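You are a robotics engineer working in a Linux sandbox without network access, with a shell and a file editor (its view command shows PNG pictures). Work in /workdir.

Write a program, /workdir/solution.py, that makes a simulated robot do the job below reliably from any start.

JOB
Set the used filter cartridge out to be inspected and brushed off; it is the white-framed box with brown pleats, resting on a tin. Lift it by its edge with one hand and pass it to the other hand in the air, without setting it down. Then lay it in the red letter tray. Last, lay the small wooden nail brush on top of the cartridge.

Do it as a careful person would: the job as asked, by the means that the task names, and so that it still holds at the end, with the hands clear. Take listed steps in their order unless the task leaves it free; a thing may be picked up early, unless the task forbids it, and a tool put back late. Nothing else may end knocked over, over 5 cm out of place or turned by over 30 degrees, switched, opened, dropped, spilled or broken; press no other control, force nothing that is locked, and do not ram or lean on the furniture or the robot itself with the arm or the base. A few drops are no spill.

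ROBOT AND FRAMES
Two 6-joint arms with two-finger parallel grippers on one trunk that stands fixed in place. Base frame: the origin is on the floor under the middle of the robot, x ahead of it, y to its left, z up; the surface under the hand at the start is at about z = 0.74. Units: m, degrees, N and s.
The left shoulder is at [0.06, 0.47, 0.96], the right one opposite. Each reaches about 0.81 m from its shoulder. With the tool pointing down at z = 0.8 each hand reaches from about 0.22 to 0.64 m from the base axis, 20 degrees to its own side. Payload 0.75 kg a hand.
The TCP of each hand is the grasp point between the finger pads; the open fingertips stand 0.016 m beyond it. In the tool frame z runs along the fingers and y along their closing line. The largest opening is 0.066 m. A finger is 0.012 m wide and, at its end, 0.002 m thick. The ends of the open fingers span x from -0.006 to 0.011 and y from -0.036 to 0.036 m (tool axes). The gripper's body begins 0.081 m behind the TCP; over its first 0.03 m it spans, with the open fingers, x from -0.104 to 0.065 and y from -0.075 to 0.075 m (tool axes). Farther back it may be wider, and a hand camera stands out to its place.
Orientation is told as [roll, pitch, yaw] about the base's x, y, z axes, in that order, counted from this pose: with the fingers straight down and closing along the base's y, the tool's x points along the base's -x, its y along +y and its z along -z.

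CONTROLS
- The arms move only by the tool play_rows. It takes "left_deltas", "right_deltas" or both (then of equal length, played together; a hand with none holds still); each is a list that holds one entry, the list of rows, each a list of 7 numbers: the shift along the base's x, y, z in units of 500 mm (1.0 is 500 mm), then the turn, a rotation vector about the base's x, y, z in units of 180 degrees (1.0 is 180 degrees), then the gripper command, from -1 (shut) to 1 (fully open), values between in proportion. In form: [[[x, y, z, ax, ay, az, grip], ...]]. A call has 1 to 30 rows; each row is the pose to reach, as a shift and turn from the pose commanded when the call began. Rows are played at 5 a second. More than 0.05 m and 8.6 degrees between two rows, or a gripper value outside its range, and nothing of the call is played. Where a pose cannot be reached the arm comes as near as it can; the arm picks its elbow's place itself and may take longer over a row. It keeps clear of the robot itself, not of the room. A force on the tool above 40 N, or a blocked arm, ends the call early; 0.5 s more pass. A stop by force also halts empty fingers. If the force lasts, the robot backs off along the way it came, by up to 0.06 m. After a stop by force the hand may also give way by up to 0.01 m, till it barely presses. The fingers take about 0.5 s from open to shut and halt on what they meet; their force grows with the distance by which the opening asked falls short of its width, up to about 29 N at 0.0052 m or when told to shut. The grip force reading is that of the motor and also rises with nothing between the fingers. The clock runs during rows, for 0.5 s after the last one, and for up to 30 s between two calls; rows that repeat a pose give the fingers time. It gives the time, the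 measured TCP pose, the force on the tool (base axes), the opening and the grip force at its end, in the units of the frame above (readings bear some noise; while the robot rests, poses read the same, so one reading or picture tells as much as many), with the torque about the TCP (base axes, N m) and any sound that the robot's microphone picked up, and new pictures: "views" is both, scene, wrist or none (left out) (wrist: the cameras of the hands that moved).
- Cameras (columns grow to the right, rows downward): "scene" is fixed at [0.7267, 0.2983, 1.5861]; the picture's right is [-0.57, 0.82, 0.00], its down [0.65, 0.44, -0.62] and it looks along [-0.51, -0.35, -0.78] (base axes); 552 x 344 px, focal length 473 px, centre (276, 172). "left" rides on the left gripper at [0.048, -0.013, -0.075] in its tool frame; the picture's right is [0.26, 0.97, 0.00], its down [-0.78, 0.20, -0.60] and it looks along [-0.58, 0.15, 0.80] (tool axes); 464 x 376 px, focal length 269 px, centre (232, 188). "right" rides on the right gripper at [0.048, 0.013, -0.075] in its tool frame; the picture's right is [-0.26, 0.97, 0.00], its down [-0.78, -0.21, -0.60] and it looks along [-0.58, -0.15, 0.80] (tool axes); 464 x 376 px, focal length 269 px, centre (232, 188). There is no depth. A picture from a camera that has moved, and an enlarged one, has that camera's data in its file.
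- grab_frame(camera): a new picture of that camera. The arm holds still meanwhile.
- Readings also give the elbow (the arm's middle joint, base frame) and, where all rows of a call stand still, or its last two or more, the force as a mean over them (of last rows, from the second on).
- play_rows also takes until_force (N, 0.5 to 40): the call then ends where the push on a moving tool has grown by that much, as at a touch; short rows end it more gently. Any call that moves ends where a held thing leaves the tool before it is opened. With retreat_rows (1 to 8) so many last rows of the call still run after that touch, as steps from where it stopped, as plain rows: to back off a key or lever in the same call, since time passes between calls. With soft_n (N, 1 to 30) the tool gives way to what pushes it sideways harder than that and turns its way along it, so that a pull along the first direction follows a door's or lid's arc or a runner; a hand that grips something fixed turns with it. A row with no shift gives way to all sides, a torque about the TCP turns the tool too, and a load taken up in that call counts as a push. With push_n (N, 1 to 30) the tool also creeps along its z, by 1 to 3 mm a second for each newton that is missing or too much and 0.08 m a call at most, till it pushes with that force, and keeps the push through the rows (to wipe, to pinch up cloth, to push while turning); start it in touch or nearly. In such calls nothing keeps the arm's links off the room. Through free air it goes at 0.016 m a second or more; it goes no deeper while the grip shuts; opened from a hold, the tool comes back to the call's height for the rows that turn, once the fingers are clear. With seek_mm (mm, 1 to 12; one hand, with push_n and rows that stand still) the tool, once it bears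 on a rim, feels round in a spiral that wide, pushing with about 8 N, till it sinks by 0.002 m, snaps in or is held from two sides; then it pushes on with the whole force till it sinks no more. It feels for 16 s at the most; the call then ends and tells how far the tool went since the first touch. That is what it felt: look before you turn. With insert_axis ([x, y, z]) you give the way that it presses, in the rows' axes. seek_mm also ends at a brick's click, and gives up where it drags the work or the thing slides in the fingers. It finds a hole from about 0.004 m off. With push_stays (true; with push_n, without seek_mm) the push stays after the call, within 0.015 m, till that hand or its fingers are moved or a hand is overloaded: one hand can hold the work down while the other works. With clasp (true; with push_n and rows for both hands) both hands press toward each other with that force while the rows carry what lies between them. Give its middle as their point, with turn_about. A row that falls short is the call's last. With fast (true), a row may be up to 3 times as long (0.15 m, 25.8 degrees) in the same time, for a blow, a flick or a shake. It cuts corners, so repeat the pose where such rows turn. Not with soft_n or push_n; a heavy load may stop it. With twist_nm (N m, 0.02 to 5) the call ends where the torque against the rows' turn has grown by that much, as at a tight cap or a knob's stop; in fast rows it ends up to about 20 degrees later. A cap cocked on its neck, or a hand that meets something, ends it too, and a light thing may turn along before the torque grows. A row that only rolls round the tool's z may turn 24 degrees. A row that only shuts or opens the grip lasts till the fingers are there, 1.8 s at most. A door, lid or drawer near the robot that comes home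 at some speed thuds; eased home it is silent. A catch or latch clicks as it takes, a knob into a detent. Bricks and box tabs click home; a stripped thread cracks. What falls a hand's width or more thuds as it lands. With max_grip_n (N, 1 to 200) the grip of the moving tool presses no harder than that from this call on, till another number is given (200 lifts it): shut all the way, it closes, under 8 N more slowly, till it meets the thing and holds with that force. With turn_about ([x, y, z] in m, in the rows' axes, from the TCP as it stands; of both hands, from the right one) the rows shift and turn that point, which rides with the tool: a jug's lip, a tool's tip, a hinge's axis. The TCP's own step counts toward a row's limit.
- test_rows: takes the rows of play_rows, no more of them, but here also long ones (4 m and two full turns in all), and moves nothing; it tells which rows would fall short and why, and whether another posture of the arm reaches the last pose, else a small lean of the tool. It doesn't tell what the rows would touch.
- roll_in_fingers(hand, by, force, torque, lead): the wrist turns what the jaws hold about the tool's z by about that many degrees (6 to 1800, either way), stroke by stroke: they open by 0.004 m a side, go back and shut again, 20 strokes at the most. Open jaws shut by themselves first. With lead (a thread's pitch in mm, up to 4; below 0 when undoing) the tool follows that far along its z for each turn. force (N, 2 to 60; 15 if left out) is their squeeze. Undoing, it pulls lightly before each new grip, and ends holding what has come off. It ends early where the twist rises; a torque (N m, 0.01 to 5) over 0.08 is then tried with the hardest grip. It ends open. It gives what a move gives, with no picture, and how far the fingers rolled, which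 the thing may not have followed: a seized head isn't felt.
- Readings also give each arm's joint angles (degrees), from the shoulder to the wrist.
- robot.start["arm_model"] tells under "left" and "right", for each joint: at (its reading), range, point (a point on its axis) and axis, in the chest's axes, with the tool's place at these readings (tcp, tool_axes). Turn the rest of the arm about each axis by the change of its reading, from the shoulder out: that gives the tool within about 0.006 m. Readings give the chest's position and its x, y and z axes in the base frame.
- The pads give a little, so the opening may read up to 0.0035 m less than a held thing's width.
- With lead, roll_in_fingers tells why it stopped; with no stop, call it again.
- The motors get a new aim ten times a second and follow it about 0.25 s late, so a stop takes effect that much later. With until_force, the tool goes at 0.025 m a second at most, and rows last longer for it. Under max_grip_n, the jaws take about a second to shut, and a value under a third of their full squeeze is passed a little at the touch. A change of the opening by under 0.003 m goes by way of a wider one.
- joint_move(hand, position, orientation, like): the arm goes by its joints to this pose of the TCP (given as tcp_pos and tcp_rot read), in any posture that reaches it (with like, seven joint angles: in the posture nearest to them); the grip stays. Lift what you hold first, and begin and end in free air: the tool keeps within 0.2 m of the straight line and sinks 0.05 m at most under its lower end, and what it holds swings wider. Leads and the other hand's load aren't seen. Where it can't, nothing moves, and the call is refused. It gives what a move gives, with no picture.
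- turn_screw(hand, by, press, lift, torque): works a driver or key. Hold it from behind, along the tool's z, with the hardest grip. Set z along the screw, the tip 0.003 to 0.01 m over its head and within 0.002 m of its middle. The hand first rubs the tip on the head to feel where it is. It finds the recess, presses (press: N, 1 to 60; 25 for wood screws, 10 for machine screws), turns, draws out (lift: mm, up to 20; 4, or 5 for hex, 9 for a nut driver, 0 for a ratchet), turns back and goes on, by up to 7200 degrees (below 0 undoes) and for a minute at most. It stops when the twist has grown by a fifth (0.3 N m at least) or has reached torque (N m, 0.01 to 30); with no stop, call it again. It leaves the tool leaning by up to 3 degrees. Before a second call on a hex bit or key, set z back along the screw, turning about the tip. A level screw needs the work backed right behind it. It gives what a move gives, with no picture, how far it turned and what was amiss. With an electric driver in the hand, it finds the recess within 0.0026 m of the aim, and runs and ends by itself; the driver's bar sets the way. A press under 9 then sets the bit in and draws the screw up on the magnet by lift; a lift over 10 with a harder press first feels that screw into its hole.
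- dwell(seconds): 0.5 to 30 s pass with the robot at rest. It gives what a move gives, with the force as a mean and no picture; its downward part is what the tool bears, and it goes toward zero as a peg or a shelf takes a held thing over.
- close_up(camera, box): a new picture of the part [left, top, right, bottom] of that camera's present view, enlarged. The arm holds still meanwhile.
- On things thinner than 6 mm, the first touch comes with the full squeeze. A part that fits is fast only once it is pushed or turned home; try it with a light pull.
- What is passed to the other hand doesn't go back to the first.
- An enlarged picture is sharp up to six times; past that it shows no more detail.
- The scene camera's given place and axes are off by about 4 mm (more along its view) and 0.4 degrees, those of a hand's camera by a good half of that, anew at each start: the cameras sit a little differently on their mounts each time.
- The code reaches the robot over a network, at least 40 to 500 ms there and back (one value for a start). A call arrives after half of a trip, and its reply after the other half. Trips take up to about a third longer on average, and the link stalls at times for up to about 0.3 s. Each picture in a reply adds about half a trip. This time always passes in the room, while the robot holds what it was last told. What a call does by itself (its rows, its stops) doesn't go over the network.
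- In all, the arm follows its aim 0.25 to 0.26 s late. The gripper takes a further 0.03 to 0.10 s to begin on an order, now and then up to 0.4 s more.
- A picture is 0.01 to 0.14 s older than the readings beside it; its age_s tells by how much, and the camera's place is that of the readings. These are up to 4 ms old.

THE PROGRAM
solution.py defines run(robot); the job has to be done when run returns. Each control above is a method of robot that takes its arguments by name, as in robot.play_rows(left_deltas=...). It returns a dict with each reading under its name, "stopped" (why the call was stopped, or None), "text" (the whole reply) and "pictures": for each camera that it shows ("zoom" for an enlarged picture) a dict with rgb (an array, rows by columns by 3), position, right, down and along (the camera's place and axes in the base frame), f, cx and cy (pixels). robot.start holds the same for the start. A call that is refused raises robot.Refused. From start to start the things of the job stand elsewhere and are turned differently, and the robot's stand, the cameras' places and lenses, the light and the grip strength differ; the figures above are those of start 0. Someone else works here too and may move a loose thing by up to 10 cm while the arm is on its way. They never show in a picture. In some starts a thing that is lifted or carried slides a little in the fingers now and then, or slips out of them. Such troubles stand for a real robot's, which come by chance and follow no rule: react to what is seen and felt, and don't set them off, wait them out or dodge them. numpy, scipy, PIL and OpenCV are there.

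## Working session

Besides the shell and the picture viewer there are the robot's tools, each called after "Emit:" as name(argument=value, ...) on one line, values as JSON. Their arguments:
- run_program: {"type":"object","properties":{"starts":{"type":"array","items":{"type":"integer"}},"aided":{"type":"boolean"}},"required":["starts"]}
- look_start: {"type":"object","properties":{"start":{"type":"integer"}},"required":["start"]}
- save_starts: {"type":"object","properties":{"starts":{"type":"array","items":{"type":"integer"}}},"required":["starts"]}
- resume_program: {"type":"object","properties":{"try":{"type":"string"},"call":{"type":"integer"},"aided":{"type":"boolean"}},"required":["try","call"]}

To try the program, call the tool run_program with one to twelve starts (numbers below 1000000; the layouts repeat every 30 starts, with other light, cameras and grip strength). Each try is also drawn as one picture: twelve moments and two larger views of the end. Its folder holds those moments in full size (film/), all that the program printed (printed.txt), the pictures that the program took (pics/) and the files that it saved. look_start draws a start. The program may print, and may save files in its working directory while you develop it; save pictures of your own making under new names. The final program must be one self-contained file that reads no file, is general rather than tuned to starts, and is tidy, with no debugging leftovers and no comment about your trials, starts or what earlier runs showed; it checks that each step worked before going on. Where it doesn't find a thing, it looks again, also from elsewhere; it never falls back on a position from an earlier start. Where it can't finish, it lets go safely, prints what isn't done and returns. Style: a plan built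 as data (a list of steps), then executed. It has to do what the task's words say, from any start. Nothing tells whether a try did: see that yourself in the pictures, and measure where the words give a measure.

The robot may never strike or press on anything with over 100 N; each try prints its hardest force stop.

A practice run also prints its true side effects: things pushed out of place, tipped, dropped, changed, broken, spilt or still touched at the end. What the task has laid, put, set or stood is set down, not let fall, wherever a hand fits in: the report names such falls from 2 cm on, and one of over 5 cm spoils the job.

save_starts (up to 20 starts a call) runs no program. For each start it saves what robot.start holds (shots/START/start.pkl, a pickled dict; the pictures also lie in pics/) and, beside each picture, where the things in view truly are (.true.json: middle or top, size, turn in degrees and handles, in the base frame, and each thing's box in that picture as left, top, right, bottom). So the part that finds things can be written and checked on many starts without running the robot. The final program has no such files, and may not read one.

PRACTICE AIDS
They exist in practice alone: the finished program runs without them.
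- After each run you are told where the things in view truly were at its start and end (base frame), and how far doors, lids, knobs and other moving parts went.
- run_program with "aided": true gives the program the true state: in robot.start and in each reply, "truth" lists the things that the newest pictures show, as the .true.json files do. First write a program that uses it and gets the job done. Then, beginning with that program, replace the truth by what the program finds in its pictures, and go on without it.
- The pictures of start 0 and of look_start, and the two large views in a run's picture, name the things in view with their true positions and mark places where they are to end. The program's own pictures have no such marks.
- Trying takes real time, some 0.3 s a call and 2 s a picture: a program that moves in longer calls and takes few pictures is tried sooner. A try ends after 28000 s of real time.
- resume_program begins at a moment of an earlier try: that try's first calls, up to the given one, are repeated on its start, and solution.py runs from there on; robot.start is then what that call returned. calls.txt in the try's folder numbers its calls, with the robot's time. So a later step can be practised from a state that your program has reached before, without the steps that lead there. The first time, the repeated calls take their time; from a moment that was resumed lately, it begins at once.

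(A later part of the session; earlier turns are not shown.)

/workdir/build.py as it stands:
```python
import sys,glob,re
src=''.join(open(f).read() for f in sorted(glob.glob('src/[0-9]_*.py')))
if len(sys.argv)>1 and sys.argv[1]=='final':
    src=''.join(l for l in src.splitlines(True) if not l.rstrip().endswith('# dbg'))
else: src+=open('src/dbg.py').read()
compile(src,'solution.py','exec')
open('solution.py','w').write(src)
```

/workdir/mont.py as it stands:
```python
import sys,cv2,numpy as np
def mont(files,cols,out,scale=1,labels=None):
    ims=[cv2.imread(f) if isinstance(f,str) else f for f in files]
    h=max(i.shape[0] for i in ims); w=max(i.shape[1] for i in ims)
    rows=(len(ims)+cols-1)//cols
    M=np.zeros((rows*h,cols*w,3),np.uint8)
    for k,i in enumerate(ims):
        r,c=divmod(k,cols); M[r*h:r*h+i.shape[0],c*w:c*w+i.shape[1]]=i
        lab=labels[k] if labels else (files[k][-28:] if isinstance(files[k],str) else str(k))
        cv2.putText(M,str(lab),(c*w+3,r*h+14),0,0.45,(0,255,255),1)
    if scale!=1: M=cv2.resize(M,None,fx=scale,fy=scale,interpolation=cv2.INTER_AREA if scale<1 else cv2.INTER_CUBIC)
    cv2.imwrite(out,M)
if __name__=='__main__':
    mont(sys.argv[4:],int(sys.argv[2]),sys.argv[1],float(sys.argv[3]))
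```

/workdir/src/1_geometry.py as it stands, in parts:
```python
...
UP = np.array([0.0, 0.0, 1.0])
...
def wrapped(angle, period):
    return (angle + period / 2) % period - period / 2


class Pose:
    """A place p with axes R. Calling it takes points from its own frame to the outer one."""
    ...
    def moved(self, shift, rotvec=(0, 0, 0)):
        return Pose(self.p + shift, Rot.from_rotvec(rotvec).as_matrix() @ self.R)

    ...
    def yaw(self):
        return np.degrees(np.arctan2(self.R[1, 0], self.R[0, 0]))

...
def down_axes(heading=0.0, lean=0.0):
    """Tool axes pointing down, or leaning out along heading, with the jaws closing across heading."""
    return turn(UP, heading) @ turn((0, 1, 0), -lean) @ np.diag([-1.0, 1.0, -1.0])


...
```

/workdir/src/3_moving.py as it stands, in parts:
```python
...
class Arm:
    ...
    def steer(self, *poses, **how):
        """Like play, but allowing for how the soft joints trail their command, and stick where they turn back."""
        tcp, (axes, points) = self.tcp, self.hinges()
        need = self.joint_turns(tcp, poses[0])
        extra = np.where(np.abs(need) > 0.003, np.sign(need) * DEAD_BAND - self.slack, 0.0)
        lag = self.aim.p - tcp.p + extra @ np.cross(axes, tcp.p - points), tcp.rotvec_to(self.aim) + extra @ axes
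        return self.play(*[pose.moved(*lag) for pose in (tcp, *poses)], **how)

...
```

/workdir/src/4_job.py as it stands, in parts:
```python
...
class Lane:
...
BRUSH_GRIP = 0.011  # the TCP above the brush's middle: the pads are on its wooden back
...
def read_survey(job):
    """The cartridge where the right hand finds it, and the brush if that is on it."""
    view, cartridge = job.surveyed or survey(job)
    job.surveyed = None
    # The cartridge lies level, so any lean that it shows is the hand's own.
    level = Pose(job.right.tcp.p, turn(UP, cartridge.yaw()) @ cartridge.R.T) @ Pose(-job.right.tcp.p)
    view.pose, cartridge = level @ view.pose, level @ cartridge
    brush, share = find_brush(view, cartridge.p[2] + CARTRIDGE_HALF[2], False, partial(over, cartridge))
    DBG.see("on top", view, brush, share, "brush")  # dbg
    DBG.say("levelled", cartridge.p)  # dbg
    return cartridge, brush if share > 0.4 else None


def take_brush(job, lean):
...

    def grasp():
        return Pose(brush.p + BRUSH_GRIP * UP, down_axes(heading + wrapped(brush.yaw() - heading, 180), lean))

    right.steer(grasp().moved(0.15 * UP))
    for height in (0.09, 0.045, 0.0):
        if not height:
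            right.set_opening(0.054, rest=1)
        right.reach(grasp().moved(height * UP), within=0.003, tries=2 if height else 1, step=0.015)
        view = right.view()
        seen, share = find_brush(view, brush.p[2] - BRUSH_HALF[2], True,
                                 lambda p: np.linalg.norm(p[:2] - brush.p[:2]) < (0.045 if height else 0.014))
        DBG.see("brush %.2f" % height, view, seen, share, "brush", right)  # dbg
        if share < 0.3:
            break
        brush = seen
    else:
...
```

Emit:
run_program(starts=[28,0,2,4,5,6], aided=true)

```text
start 28: the program ran to its end; ended at 168 s after 125 calls; force stops 0; side effects: none; picture: runs/013_start28/film.png
truly, at the start (base frame, m): used filter cassette middle [0.52, 0.3, 0.87], turned -90.0 degrees; offcut tray top [0.48, 0.054, 0.744], turned -173.0 degrees; nail brush middle [0.465, -0.262, 0.757], turned -140.0 degrees; letter tray middle [0.48, 0.054, 0.772], turned -173.0 degrees
truly, at the end (base frame, m): used filter cassette middle [0.479, 0.104, 0.764], turned -172.0 degrees; offcut tray top [0.48, 0.054, 0.744], turned -173.0 degrees; nail brush middle [0.465, -0.262, 0.757], turned -140.0 degrees; lid middle [0.521, 0.297, 0.828], turned -90.0 degrees; key ring tin middle [0.521, 0.297, 0.78], turned -90.0 degrees; letter tray middle [0.48, 0.054, 0.772], turned -173.0 degrees
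truly, parts that move: amber laser shield slides from 0 (shut) to 165 (open) mm: 165 at the start, 165 to 165 on the way, 165 at the end
 [16. -9. -6.] 
 73  93.7 on top none | brus [0.465, -0.262, 0.757] y-140.0 t0 z[0.74, 0.774]
 73  93.7 levelled [0.4965 0.089  0.7566]
 74  93.7 find brush p [ 0.463 -0.261  0.757] yaw 43 tilt 0 share 0.99 err [-2.  1.  0.] 
 78  99.8 brush 0.09 none | brus [0.465, -0.262, 0.757] y-140.0 t0 z[0.74, 0.774]
 81 106.0 FORCE right [-13.6, -22.9, -7.3]
 82 106.0 survey p [0.495 0.095 0.758] yaw -85 tilt 2 share 0.83 err [16. -9. -6.] 
 82 106.0 on top none | brus [0.465, -0.262, 0.757] y-140.0 t0 z[0.74, 0.774]
 82 106.0 levelled [0.4969 0.0874 0.7548]
 83 106.0 find brush p [ 0.463 -0.261  0.757] yaw 44 tilt 0 share 0.99 err [-2.  1.  0.] 
 87 112.1 brush 0.09 none | brus [0.465, -0.262, 0.757] y-140.0 t0 z[0.74, 0.774]
 90 118.3 FORCE right [-14.5, -24.2, -8.6]
 91 118.3 survey p [0.494 0.095 0.758] yaw -85 tilt 2 share 0.82 err [15. -9. -6.] 
 91 118.3 on top none | brus [0.465, -0.262, 0.757] y-140.0 t0 z[0.74, 0.774]
 91 118.3 levelled [0.4964 0.0883 0.7563]
 92 118.3 find brush p [ 0.463 -0.261  0.757] yaw 44 tilt 0 share 0.99 err [-2.  1.  0.] 
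 95 123.5 brush 0.09 none | brus [0.465, -0.262, 0.757] y-140.0 t0 z[0.74, 0.774]
 98 129.9 FORCE right [-14.1, -23.6, -8.4]
 99 129.9 survey p [0.494 0.095 0.758] yaw -85 tilt 2 share 0.83 err [15. -9. -6.] 
 99 129.9 on top none | brus [0.465, -0.262, 0.757] y-140.0 t0 z[0.74, 0.774]
 99 129.9 levelled [0.4961 0.0885 0.756 ]
100 129.9 find brush p [ 0.463 -0.261  0.757] yaw 44 tilt 0 share 0.99 err [-2.  1.  0.] 
103 134.9 brush 0.09 none | brus [0.465, -0.262, 0.757] y-140.0 t0 z[0.74, 0.774]
106 141.3 FORCE right [-13.0, -23.8, -8.1]
107 141.3 survey p [0.494 0.095 0.759] yaw -85 tilt 1 share 0.84 err [15. -9. -5.] 
107 141.3 on top none | brus [0.465, -0.262, 0.757] y-140.0 t0 z[0.74, 0.774]
107 141.3 levelled [0.4956 0.0896 0.7565]
108 141.3 find brush p [ 0.463 -0.261  0.757] yaw 44 tilt 0 share 0.99 err [-2.  1.  0.] 
112 147.4 brush 0.09 none | brus [0.465, -0.262, 0.757] y-140.0 t0 z[0.74, 0.774]
115 153.8 FORCE right [-14.1, -22.8, -8.3]
116 153.8 survey p [0.495 0.095 0.758] yaw -85 tilt 2 share 0.83 err [16. -9. -6.] 
116 153.8 on top none | brus [0.465, -0.262, 0.757] y-140.0 t0 z[0.74, 0.774]
116 153.8 levelled [0.4967 0.0885 0.7566]
117 153.8 find brush p [ 0.463 -0.261  0.757] yaw 44 tilt 0 share 0.99 err [-2.  1.  0.] 
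121 159.9 brush 0.09 none | brus [0.465, -0.262, 0.757] y-140.0 t0 z[0.74, 0.774]
Stopped: the brush could not be laid on the cartridge. Not done: lay the brush on the cartridge.

start 0: the program ran to its end; ended at 133 s after 89 calls; force stops 0; side effects: none; picture: runs/013_start0/film.png
truly, at the start (base frame, m): used filter cassette middle [0.37, 0.2, 0.87], turned -90.0 degrees; offcut tray top [0.353, -0.103, 0.744], turned -179.0 degrees; nail brush middle [0.373, -0.348, 0.757], turned -96.0 degrees; key ring tin middle [0.37, 0.2, 0.78], turned -90.0 degrees; letter tray middle [0.353, -0.103, 0.772], turned -179.0 degrees; metal card middle [0.569, 0.091, 0.743], turned -90.0 degrees; grey spacer middle [0.597, 0.134, 0.748], turned -90.0 degrees
truly, at the end (base frame, m): used filter cassette middle [0.353, -0.056, 0.764], turned -179.0 degrees; offcut tray top [0.353, -0.103, 0.744], turned -179.0 degrees; nail brush middle [0.354, -0.049, 0.801], turned -129.0 degrees; lid middle [0.37, 0.2, 0.828], turned -90.0 degrees; key ring tin middle [0.37, 0.2, 0.78], turned -90.0 degrees; letter tray middle [0.353, -0.103, 0.772], turned -179.0 degrees; grey spacer middle [0.538, 0.134, 0.748], turned -90.0 degrees
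truly, parts that move: amber laser shield slides from 0 (shut) to 165 (open) mm: 165 at the start, 165 to 165 on the way, 165 at the end
.] | cart [0.36, -0.054, 0.836] y-178.0 t24 z[0.771, 0.9]
 53  74.0 stood r [ 0.348 -0.132  0.84 ] [64.2, -3.3, 5.8] o 0.0395 g 29.4 | cart [0.355, -0.053, 0.808] y-178.0 t24 z[0.744, 0.872] [0.353, -0.103, 0.772]
 55  76.9 open r [ 0.347 -0.131  0.84 ] [64.3, -3.4, 5.8] o 0.0662 g 0.0 | cart [0.354, -0.054, 0.8] y-178.0 t20 z[0.744, 0.856] [0.353, -0.103, 0.772]
 57  80.4 propped r m0.52 d [-1.1  0.  -1. ] [ 1.   0.  -0.4] tcp [29.6  0.4  9.9]
 57  80.4 edge in tool [ 0.0004 -0.0395 -0.0143] reaching 0.030288113529541784
 58  80.4 steep r [ 0.347 -0.126  0.825] [46.0, -3.8, 6.3] o 0.0662 g 0.0 | cart [0.353, -0.054, 0.798] y-178.0 t18 z[0.744, 0.852] [0.353, -0.103, 0.772]
 60  83.2 drawn r [ 0.35  -0.139  0.838] [45.9, -3.9, 5.8] o 0.0662 g 0.0 | cart [0.354, -0.054, 0.799] y-178.0 t19 z[0.744, 0.853] [0.353, -0.103, 0.772]
 62  86.3 low r [ 0.347 -0.139  0.81 ] [46.3, -3.8, 6.4] o 0.0662 g 0.0 | cart [0.352, -0.052, 0.785] y-179.0 t11 z[0.744, 0.826] [0.353, -0.103, 0.772]
 66  95.6 survey p [ 0.358 -0.047  0.763] yaw -84 tilt 1 share 0.84 err [ 5.  9. -1.] 
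 66  95.6 in tray 17633 -77.97555893462925 1.4297711377401892
 66  95.6 on top none | brus [0.373, -0.348, 0.757] y-96.0 t0 z[0.74, 0.774]
 66  95.6 levelled [ 0.3531 -0.0505  0.7586]
 67  95.6 find brush p [ 0.375 -0.36   0.757] yaw 83 tilt 0 share 0.83 err [  2. -12.   0.] 
 70 101.6 brush 0.09 p [ 0.375 -0.351  0.76 ] yaw 89 tilt 1 share 1.00 err [ 2. -3.  3.] in tool [-8.  2. 99.]
 72 103.8 brush 0.04 p [ 0.375 -0.348  0.758] yaw 88 tilt 3 share 0.95 err [ 2. -0.  1.] in tool [-3.  0. 58.]
 75 108.0 brush 0.00 p [ 0.374 -0.347  0.758] yaw 88 tilt 5 share 0.82 err [1. 1. 1.] in tool [-1.  1. 12.]
 78 112.4 brush up r [ 0.378 -0.346  0.867] [-0.1, -0.1, 88.3] o 0.0352 g 29.1 | brus [0.378, -0.345, 0.855] y-97.0 t1 z[0.838, 0.873] [0.353, -0.103, 0.772]
 79 112.4 still p [ 0.355 -0.097  0.74 ] yaw -87 tilt 0 share 0.62 err [ 2.  6. -0.] 
 82 120.8 TEXT right ["stopped in row 7 (right hand): the force on the tool changed by as much as was asked; the commanded pose now lies on the row's line, as far along as the tool got"]
 83 120.8 brush down r [ 0.354 -0.05   0.812] [-0.2, -0.2, 55.1] o 0.0352 g 28.5 | brus [0.354, -0.05, 0.801] y-130.0 t1 z[0.784, 0.819] [0.353, -0.103, 0.772]
 87 127.4 survey p [ 0.358 -0.048  0.763] yaw -84 tilt 1 share 0.85 err [ 5.  8. -1.] 
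 87 127.4 on top p [ 0.357 -0.039  0.796] yaw 55 tilt 0 share 0.99 err [ 3. 10. -5.] 
 87 127.4 levelled [ 0.3534 -0.0503  0.7592]
Done.

start 2: the program ran to its end; ended at 117 s after 91 calls; force stops 0; side effects: none; picture: runs/013_start2/film.png
truly, at the start (base frame, m): used filter cassette middle [0.42, 0.2, 0.87], turned -90.0 degrees; offcut tray top [0.388, -0.079, 0.744], turned 88.0 degrees; nail brush middle [0.422, -0.342, 0.757], turned 33.0 degrees; lid middle [0.42, 0.2, 0.828], turned -90.0 degrees; letter tray middle [0.388, -0.079, 0.772], turned 88.0 degrees; key ring tin middle [0.42, 0.2, 0.78], turned -90.0 degrees; grey spacer middle [0.588, 0.134, 0.748], turned -90.0 degrees; metal card middle [0.619, 0.091, 0.743], turned -90.0 degrees; grey spacer middle [0.647, 0.133, 0.748], turned -90.0 degrees
truly, at the end (base frame, m): used filter cassette middle [0.385, -0.043, 0.764], turned -92.0 degrees; offcut tray top [0.388, -0.078, 0.744], turned 88.0 degrees; nail brush middle [0.378, -0.037, 0.801], turned 54.0 degrees; lid middle [0.42, 0.2, 0.828], turned -90.0 degrees; key ring tin middle [0.42, 0.2, 0.78], turned -90.0 degrees; letter tray middle [0.388, -0.078, 0.772], turned 88.0 degrees; grey spacer middle [0.588, 0.134, 0.748], turned -90.0 degrees
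truly, parts that move: amber laser shield slides from 0 (shut) to 165 (open) mm: 165 at the start, 165 to 165 on the way, 165 at the end
 -5.] | cart [0.383, -0.042, 0.84] y-92.0 t33 z[0.775, 0.905]
 54  63.7 stood r [ 0.387 -0.1    0.846] [56.3, -0.5, -4.7] o 0.0395 g 28.0 | cart [0.384, -0.041, 0.812] y-92.0 t33 z[0.747, 0.876] [0.388, -0.079, 0.772]
 56  65.9 open r [ 0.387 -0.1    0.845] [56.3, -0.5, -4.7] o 0.0662 g 0.1 | cart [0.383, -0.043, 0.802] y-93.0 t29 z[0.744, 0.861] [0.388, -0.079, 0.772]
 58  68.7 propped r m1.00 d [-2.6  6.5  5.5] [-0.5  0.   1.2] tcp [29.8 -7.1  3.9]
 58  68.7 edge in tool [ 0.0063 -0.0337 -0.0184] reaching 0.0343703442609575
 59  68.7 steep r [ 0.39  -0.092  0.834] [42.8, -0.7, -4.8] o 0.0662 g 0.0 | cart [0.385, -0.041, 0.8] y-92.0 t27 z[0.744, 0.856] [0.388, -0.079, 0.772]
 61  71.3 drawn r [ 0.389 -0.107  0.851] [42.6, -0.9, -5.2] o 0.0662 g 0.0 | cart [0.385, -0.04, 0.801] y-92.0 t28 z[0.744, 0.858] [0.388, -0.079, 0.772]
 63  74.0 low r [ 0.386 -0.109  0.822] [42.4, -0.5, -4.4] o 0.0662 g 0.1 | cart [0.384, -0.042, 0.79] y-92.0 t18 z[0.744, 0.835] [0.388, -0.078, 0.772]
 67  83.2 survey p [ 0.377 -0.027  0.76 ] yaw -2 tilt 1 share 0.88 err [-7. 17. -4.] 
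 67  83.2 in tray 16625 -73.13591620759422 1.0936414178800944
 67  83.2 on top none | brus [0.422, -0.342, 0.757] y33.0 t0 z[0.74, 0.774]
 67  83.2 levelled [ 0.3761 -0.0309  0.7568]
 68  83.2 find brush p [ 0.417 -0.339  0.757] yaw 32 tilt 0 share 0.99 err [-5.  3.  0.] 
 71  88.7 brush 0.09 p [ 0.421 -0.337  0.755] yaw 33 tilt 2 share 1.00 err [-1.  5. -2.] in tool [ -7.  -0. 103.]
 74  92.0 brush 0.04 p [ 0.421 -0.339  0.755] yaw 33 tilt 2 share 0.90 err [-1.  3. -2.] in tool [ 0. -2. 54.]
 77  95.1 brush 0.00 p [ 0.42  -0.341  0.755] yaw 33 tilt 2 share 0.86 err [-2.  1. -2.] in tool [ 3. -2. 14.]
 80  99.1 brush up r [ 0.428 -0.337  0.866] [-0.1, -0.6, 32.5] o 0.0351 g 27.8 | brus [0.427, -0.34, 0.855] y32.0 t0 z[0.837, 0.872] [0.388, -0.078, 0.772]
 81  99.1 still p [ 0.376 -0.082  0.74 ] yaw -5 tilt 0 share 0.73 err [-12.  -4.  -0.] 
 84 106.5 TEXT right ["stopped in row 6 (right hand): the force on the tool changed by as much as was asked; the commanded pose now lies on the row's line, as far along as the tool got"]
 85 106.5 brush down r [ 0.377 -0.032  0.812] [0.0, 0.2, 54.2] o 0.0351 g 27.6 | brus [0.378, -0.037, 0.801] y54.0 t0 z[0.784, 0.818] [0.388, -0.078, 0.772]
 89 112.8 survey p [ 0.378 -0.025  0.757] yaw -1 tilt 2 share 0.83 err [-7. 18. -7.] 
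 89 112.8 on top p [ 0.372 -0.022  0.788] yaw 56 tilt 0 share 1.00 err [ -6.  15. -13.] 
 89 112.8 levelled [ 0.3733 -0.0325  0.751 ]
Done.

start 4: the program ran to its end; ended at 109 s after 89 calls; force stops 0; side effects: none; picture: runs/013_start4/film.png
truly, at the start (base frame, m): used filter cassette middle [0.42, 0.15, 0.87], turned -90.0 degrees; offcut tray top [0.46, -0.15, 0.744], turned -90.0 degrees; nail brush middle [0.43, -0.358, 0.757], turned -12.0 degrees; letter tray middle [0.46, -0.15, 0.772], turned -90.0 degrees; grey spacer middle [0.588, 0.084, 0.748], turned -90.0 degrees; metal card middle [0.619, 0.041, 0.743], turned -90.0 degrees
truly, at the end (base frame, m): used filter cassette middle [0.46, -0.115, 0.764], turned -90.0 degrees; offcut tray top [0.46, -0.15, 0.744], turned -90.0 degrees; nail brush middle [0.456, -0.113, 0.801], turned 43.0 degrees; lid middle [0.421, 0.149, 0.828], turned -90.0 degrees; key ring tin middle [0.421, 0.149, 0.78], turned -90.0 degrees; letter tray middle [0.46, -0.15, 0.772], turned -90.0 degrees
truly, parts that move: amber laser shield slides from 0 (shut) to 165 (open) mm: 165 at the start, 165 to 165 on the way, 165 at the end
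 share 0.94 err [ 1. -4. -1.] | cart [0.459, -0.116, 0.837] y-90.0 t33 z[0.774, 0.901]
 53  60.6 stood r [ 0.468 -0.177  0.852] [59.3, 1.0, -2.4] o 0.0396 g 32.7 | cart [0.459, -0.115, 0.808] y-90.0 t33 z[0.744, 0.872] [0.46, -0.15, 0.772]
 55  62.6 open r [ 0.468 -0.177  0.851] [59.3, 1.1, -2.8] o 0.0657 g 0.9 | cart [0.458, -0.118, 0.801] y-90.0 t28 z[0.744, 0.858] [0.46, -0.15, 0.772]
 57  65.3 propped r m1.00 d [-3.3  7.7  8.4] [0.1 0.  0.4] tcp [27.7 -7.9  2.4]
 57  65.3 edge in tool [ 0.0077 -0.0314 -0.0169] reaching 0.032937438106906025
 58  65.3 steep r [ 0.468 -0.17   0.839] [45.5, 0.8, -2.3] o 0.0657 g 0.1 | cart [0.46, -0.117, 0.799] y-90.0 t26 z[0.744, 0.854] [0.46, -0.15, 0.772]
 60  67.6 drawn r [ 0.468 -0.184  0.852] [45.6, 0.8, -2.6] o 0.0657 g 0.8 | cart [0.46, -0.116, 0.8] y-90.0 t26 z[0.744, 0.855] [0.46, -0.15, 0.772]
 62  70.0 low r [ 0.466 -0.186  0.827] [45.4, 0.9, -2.3] o 0.0657 g 1.1 | cart [0.459, -0.115, 0.788] y-91.0 t17 z[0.744, 0.832] [0.46, -0.15, 0.772]
 66  78.5 survey p [ 0.455 -0.108  0.759] yaw -1 tilt 1 share 0.86 err [-5.  7. -5.] 
 66  78.5 in tray 22750 -77.16426894530173 1.409832606699668
 66  78.5 on top none | brus [0.43, -0.358, 0.757] y-12.0 t0 z[0.74, 0.774]
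 66  78.5 levelled [ 0.4589 -0.1121  0.7596]
 67  78.5 find brush p [ 0.433 -0.363  0.757] yaw 172 tilt 0 share 0.92 err [ 3. -5.  0.] 
 70  83.9 brush 0.09 p [ 0.43  -0.352  0.758] yaw 166 tilt 1 share 0.80 err [-0.  6.  1.] in tool [  2.  11. 100.]
 72  85.9 brush 0.04 p [ 0.43  -0.354  0.759] yaw 166 tilt 2 share 0.89 err [-0.  4.  2.] in tool [-0. -1. 54.]
 75  88.9 brush 0.00 p [ 0.43  -0.356  0.759] yaw 166 tilt 2 share 0.90 err [0. 2. 2.] in tool [ 0. -1. 13.]
 78  92.8 brush up r [ 0.437 -0.354  0.87 ] [0.2, -0.2, -14.4] o 0.0349 g 33.3 | brus [0.438, -0.355, 0.856] y-12.0 t1 z[0.838, 0.873] [0.46, -0.15, 0.772]
 79  92.8 still p [ 0.462 -0.157  0.74 ] yaw 1 tilt 0 share 0.93 err [ 2. -7.  0.] 
 82  98.9 TEXT right ["stopped in row 4 (right hand): the force on the tool changed by as much as was asked; the commanded pose now lies on the row's line, as far along as the tool got"]
 83  98.9 brush down r [ 0.456 -0.113  0.819] [0.0, 0.9, 42.2] o 0.0349 g 33.1 | brus [0.457, -0.113, 0.803] y44.0 t2 z[0.784, 0.822] [0.46, -0.15, 0.772]
 87 104.7 survey p [ 0.455 -0.107  0.758] yaw -1 tilt 2 share 0.86 err [-5.  8. -6.] 
 87 104.7 on top p [ 0.453 -0.113  0.796] yaw 43 tilt 0 share 1.03 err [-3.  0. -5.] 
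 87 104.7 levelled [ 0.4569 -0.1141  0.7564]
Done.

start 5: the program ran to its end; ended at 135 s after 101 calls; force stops 0; side effects: none; picture: runs/013_start5/film.png
truly, at the start (base frame, m): used filter cassette middle [0.37, 0.1, 0.87], turned -90.0 degrees; offcut tray top [0.41, -0.2, 0.744], turned -90.0 degrees; nail brush middle [0.27, -0.427, 0.757], turned -33.0 degrees; letter tray middle [0.41, -0.2, 0.772], turned -90.0 degrees; grey spacer middle [0.538, 0.034, 0.748], turned -90.0 degrees; metal card middle [0.569, -0.009, 0.743], turned -90.0 degrees
truly, at the end (base frame, m): used filter cassette middle [0.405, -0.162, 0.764], turned -90.0 degrees; offcut tray top [0.41, -0.197, 0.744], turned -90.0 degrees; nail brush middle [0.406, -0.158, 0.801], turned 44.0 degrees; lid middle [0.37, 0.1, 0.828], turned -90.0 degrees; letter tray middle [0.41, -0.197, 0.772], turned -90.0 degrees; key ring tin middle [0.37, 0.1, 0.78], turned -90.0 degrees
truly, parts that move: amber laser shield slides from 0 (shut) to 165 (open) mm: 165 at the start, 165 to 165 on the way, 165 at the end
338 -0.0176] reaching 0.03362520022959141
 58  68.4 steep r [ 0.407 -0.209  0.822] [42.2, 1.3, -2.0] o 0.0655 g 0.7 | cart [0.408, -0.163, 0.797] y-90.0 t24 z[0.744, 0.851] [0.41, -0.2, 0.772]
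 60  70.8 drawn r [ 0.408 -0.224  0.838] [42.1, 1.1, -2.3] o 0.0655 g 0.3 | cart [0.407, -0.163, 0.798] y-90.0 t25 z[0.744, 0.853] [0.41, -0.2, 0.772]
 62  73.6 low r [ 0.406 -0.225  0.808] [42.3, 1.8, -2.0] o 0.0655 g 0.7 | cart [0.406, -0.161, 0.784] y-90.0 t14 z[0.744, 0.825] [0.409, -0.197, 0.772]
 66  82.0 survey p [ 0.414 -0.15   0.762] yaw -2 tilt 2 share 0.91 err [ 9. 12. -2.] 
 66  82.0 in tray 18848 -73.20017969120659 1.851894288947605
 66  82.0 on top none | brus [0.27, -0.427, 0.757] y-33.0 t0 z[0.74, 0.774]
 66  82.0 levelled [ 0.4066 -0.1523  0.7558]
 67  82.0 find brush p [ 0.269 -0.412  0.757] yaw 147 tilt 0 share 0.98 err [-1. 15.  0.] 
 71  89.7 brush 0.09 p [ 0.278 -0.426  0.751] yaw 146 tilt 2 share 1.00 err [ 8.  1. -6.] in tool [-16.  -7. 107.]
 73  91.8 brush 0.04 none | brus [0.345, -0.46, 0.757] y-32.0 t0 z[0.74, 0.774]
 77  99.2 survey p [ 0.415 -0.149  0.762] yaw -1 tilt 2 share 0.89 err [10. 13. -2.] 
 77  99.2 on top none | brus [0.345, -0.46, 0.757] y-32.0 t0 z[0.74, 0.774]
 77  99.2 levelled [ 0.4067 -0.1522  0.7545]
 78  99.2 find brush p [ 0.344 -0.446  0.757] yaw 146 tilt 0 share 0.99 err [-1. 14.  0.] 
 81 105.4 brush 0.09 p [ 0.353 -0.459  0.754] yaw 146 tilt 1 share 1.00 err [ 8.  1. -3.] in tool [-15.  -8. 105.]
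 84 108.8 brush 0.04 p [ 0.352 -0.46   0.751] yaw 147 tilt 3 share 0.87 err [ 7. -0. -6.] in tool [ 1. -2. 61.]
 87 112.3 brush 0.00 p [ 0.351 -0.46   0.753] yaw 147 tilt 1 share 0.92 err [ 6.  0. -4.] in tool [ 1.  0. 11.]
 90 116.5 brush up r [ 0.357 -0.46   0.862] [0.3, -0.6, -33.7] o 0.0348 g 32.5 | brus [0.353, -0.458, 0.854] y-33.0 t0 z[0.837, 0.871] [0.409, -0.197, 0.772]
 91 116.5 still p [ 0.388 -0.218  0.74 ] yaw -8 tilt 0 share 0.93 err [-21. -21.   0.] 
 94 124.1 TEXT right ["stopped in row 7 (right hand): the force on the tool changed by as much as was asked; the commanded pose now lies on the row's line, as far along as the tool got"]
 95 124.1 brush down r [ 0.408 -0.15   0.809] [0.0, -0.2, 42.6] o 0.0348 g 32.7 | brus [0.406, -0.158, 0.801] y44.0 t0 z[0.784, 0.818] [0.41, -0.197, 0.772]
 99 130.5 survey p [ 0.415 -0.148  0.762] yaw -1 tilt 2 share 0.91 err [10. 14. -2.] 
 99 130.5 on top p [ 0.41  -0.146  0.792] yaw 43 tilt 0 share 0.92 err [ 4. 12. -9.] 
 99 130.5 levelled [ 0.4065 -0.1519  0.7547]
Done.

start 6: the program ran to its end; ended at 140 s after 100 calls; force stops 0; side effects: none; picture: runs/013_start6/film.png
truly, at the start (base frame, m): used filter cassette middle [0.37, 0.1, 0.87], turned -90.0 degrees; offcut tray top [0.41, -0.2, 0.744], turned -90.0 degrees; nail brush middle [0.438, -0.4, 0.757], turned 52.0 degrees; lid middle [0.37, 0.1, 0.828], turned -90.0 degrees; key ring tin middle [0.37, 0.1, 0.78], turned -90.0 degrees; letter tray middle [0.41, -0.2, 0.772], turned -90.0 degrees; grey spacer middle [0.538, 0.034, 0.748], turned -90.0 degrees; metal card middle [0.569, -0.009, 0.743], turned -90.0 degrees; grey spacer middle [0.597, 0.034, 0.748], turned -90.0 degrees
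truly, at the end (base frame, m): used filter cassette middle [0.41, -0.166, 0.764], turned -90.0 degrees; offcut tray top [0.41, -0.2, 0.744], turned -90.0 degrees; nail brush middle [0.411, -0.171, 0.801], turned 43.0 degrees; lid middle [0.37, 0.099, 0.828], turned -90.0 degrees; letter tray middle [0.41, -0.2, 0.772], turned -90.0 degrees; key ring tin middle [0.37, 0.099, 0.78], turned -90.0 degrees
truly, parts that move: amber laser shield slides from 0 (shut) to 165 (open) mm: 165 at the start, 165 to 165 on the way, 165 at the end
 -0.035  -0.0173] reaching 0.03327720866480531
 55  71.7 steep r [ 0.418 -0.221  0.838] [45.8, 2.5, -2.6] o 0.0657 g 0.5 | cart [0.412, -0.168, 0.798] y-89.0 t25 z[0.744, 0.852] [0.41, -0.2, 0.772]
 57  74.5 drawn r [ 0.419 -0.236  0.853] [45.7, 2.3, -3.0] o 0.0657 g 0.0 | cart [0.411, -0.168, 0.799] y-88.0 t26 z[0.744, 0.854] [0.41, -0.2, 0.772]
 59  77.5 low r [ 0.415 -0.237  0.825] [45.7, 3.0, -2.4] o 0.0657 g 0.4 | cart [0.41, -0.166, 0.785] y-90.0 t15 z[0.744, 0.827] [0.41, -0.2, 0.772]
 63  86.3 survey p [ 0.403 -0.172  0.76 ] yaw -4 tilt 2 share 0.79 err [-7. -6. -4.] 
 63  86.3 in tray 25392 -77.90744802880317 2.1031127899941597
 63  86.3 on top p [ 0.47  -0.223  0.801] yaw 97 tilt 0 share 0.21 err [ 32. 177.  44.] 
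 63  86.3 levelled [ 0.4102 -0.1753  0.764 ]
 64  86.3 find brush p [ 0.443 -0.394  0.757] yaw 53 tilt 0 share 1.03 err [5. 6. 0.] 
 68  93.4 brush 0.09 p [ 0.434 -0.398  0.762] yaw 48 tilt 1 share 0.77 err [-4.  2.  5.] in tool [ 7.  5. 96.]
 71  96.8 brush 0.04 none | brus [0.344, -0.422, 0.757] y51.0 t0 z[0.74, 0.774]
 75 103.4 survey p [ 0.404 -0.172  0.759] yaw -4 tilt 2 share 0.81 err [-6. -6. -5.] 
 75 103.4 on top p [ 0.466 -0.208  0.799] yaw 108 tilt 0 share 0.30 err [122. 214.  42.] 
 75 103.4 levelled [ 0.4105 -0.1757  0.7621]
 76 103.4 find brush p [ 0.348 -0.416  0.757] yaw 51 tilt 0 share 1.01 err [4. 6. 0.] 
 80 110.2 brush 0.09 p [ 0.34  -0.42   0.761] yaw 47 tilt 1 share 0.75 err [-4.  2.  4.] in tool [ 8.  4. 95.]
 83 113.6 brush 0.04 p [ 0.34  -0.423  0.762] yaw 46 tilt 1 share 0.86 err [-4. -1.  5.] in tool [ 2. -3. 55.]
 86 116.8 brush 0.00 p [ 0.342 -0.425  0.762] yaw 46 tilt 2 share 0.88 err [-2. -3.  5.] in tool [ 2. -2. 13.]
 89 121.0 brush up r [ 0.346 -0.422  0.873] [0.0, -0.4, 46.4] o 0.0353 g 24.1 | brus [0.348, -0.422, 0.857] y50.0 t1 z[0.839, 0.874] [0.41, -0.2, 0.772]
 90 121.0 still p [ 0.418 -0.205  0.74 ] yaw 2 tilt 0 share 0.92 err [ 8. -5. -0.] 
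 93 128.5 TEXT right ["stopped in row 6 (right hand): the force on the tool changed by as much as was asked; the commanded pose now lies on the row's line, as far along as the tool got"]
 94 128.5 brush down r [ 0.411 -0.175  0.82 ] [-0.3, 0.0, 39.9] o 0.0353 g 23.9 | brus [0.411, -0.171, 0.801] y43.0 t1 z[0.784, 0.819] [0.41, -0.2, 0.772]
 98 135.3 survey p [ 0.403 -0.171  0.76 ] yaw -3 tilt 2 share 0.80 err [-7. -5. -4.] 
 98 135.3 on top p [ 0.414 -0.18   0.798] yaw 41 tilt 0 share 0.91 err [ 3. -9. -3.] 
 98 135.3 levelled [ 0.4098 -0.175   0.7628]
Done.
```

```bash
cd /workdir && python3 mont.py v/m1.jpg 3 1 runs/013_start28/d073.jpg runs/013_start28/d074.jpg runs/013_start28/d078.jpg runs/013_start6/d075.jpg runs/013_start6/d098.jpg runs/013_start5/d091.jpg; sed -n 1,200p runs/013_start28/calls.txt | sed -n 72,82p; grep -h "watch" runs/013_start5/printed.txt
```

```text
72 93.7 s play_rows
73 93.7 s grab_frame
74 93.9 s grab_frame
75 96.7 s play_rows
76 98.6 s play_rows
77 99.8 s play_rows
78 99.8 s grab_frame
79 102.4 s play_rows
80 103.4 s play_rows
81 106.0 s play_rows
82 106.0 s grab_frame
 42  51.0 watch tray p [ 0.388 -0.218  0.736] yaw -7 tilt 3 share 0.93 err [-22. -18.  -4.] 
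 45  54.2 watch 0.71 tray [ 0.389 -0.22 ] rel [-20.   1. 199.] yaw -3.7 tilt 32.6 share 0.57 err [ 3. -8. -2.] | cart [0.387, -0.191, 0.941] y-96.0 t33 z[0.877, 1.004]
 48  58.1 watch 0.66 tray [ 0.388 -0.22 ] rel [  4.  33. 154.] yaw -0.7 tilt 33.2 share 0.77 err [ 4. -6. -2.] | cart [0.41, -0.161, 0.896] y-91.0 t33 z[0.83, 0.961]
 51  60.2 watch 0.66 tray [ 0.388 -0.22 ] rel [-4. 36. 99.] yaw -0.8 tilt 33.5 share 0.92 err [ 1. -4. -0.] | cart [0.405, -0.16, 0.839] y-90.0 t33 z[0.772, 0.906]
```

View /workdir/v/m1.jpg

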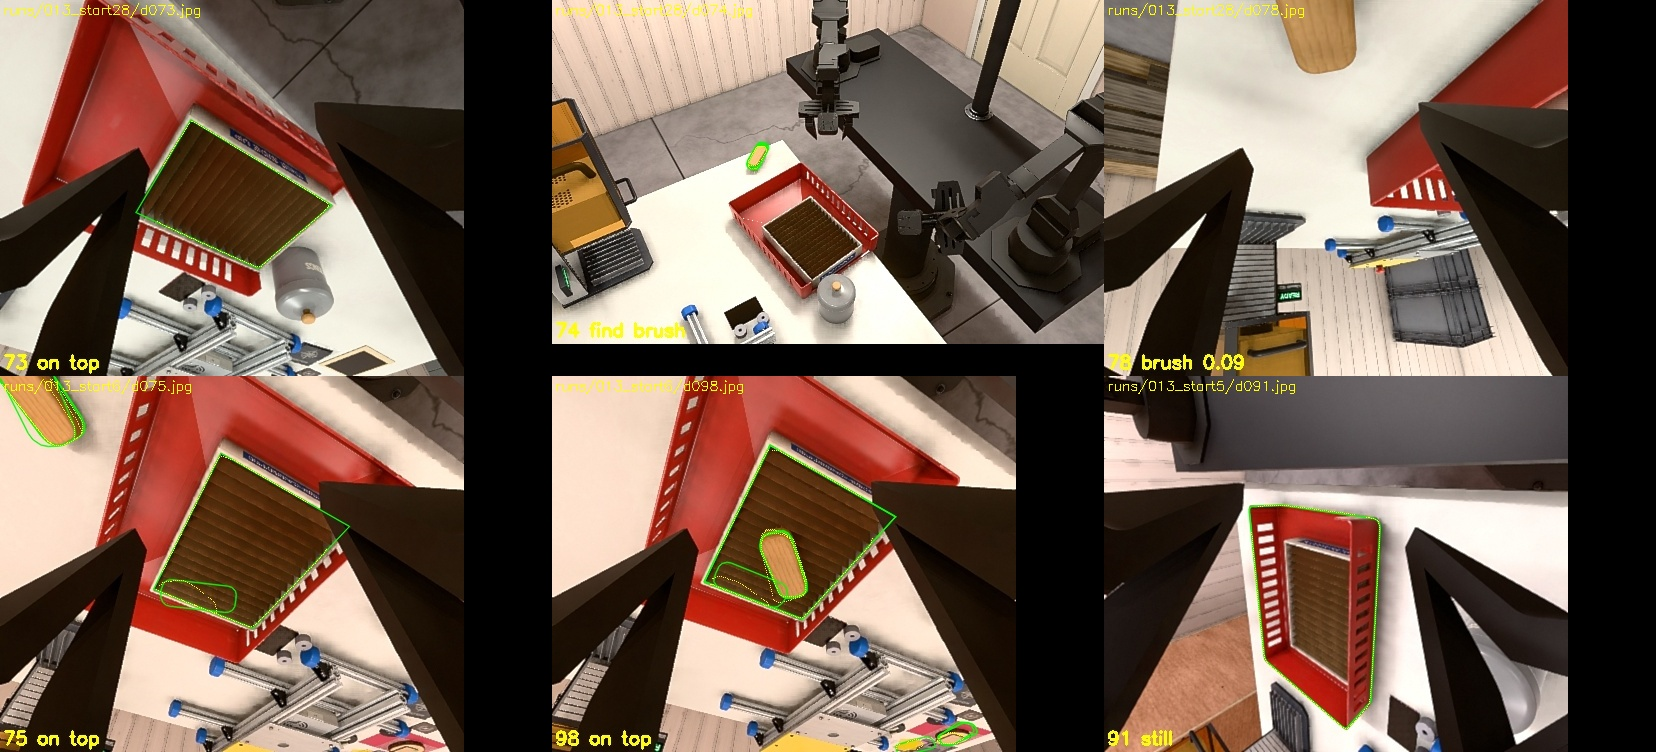

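```bash
cd /workdir && python3 - <<'E'
p='src/4_job.py'; s=open(p).read()
s=s.replace('''    def grasp():
        return Pose(brush.p + BRUSH_GRIP * UP, down_axes(heading + wrapped(brush.yaw() - heading, 180), lean))

    right.steer(grasp().moved(0.15 * UP))
''','''    def grasp(back):
        axes = down_axes(heading + wrapped(brush.yaw() - heading, 180), lean)
        return Pose(brush.p + BRUSH_GRIP * UP, axes) @ Pose([0, 0, -back])

    right.steer(grasp(0.09).moved(0.06 * UP))
''')
s=s.replace('''grasp().moved(height * UP), within''','''grasp(height), within''')
s=s.replace('''brush if share > 0.4 else None''','''brush if share > 0.55 else None''')
open(p,'w').write(s)
E
python3 build.py
```

```text
(no output)
```

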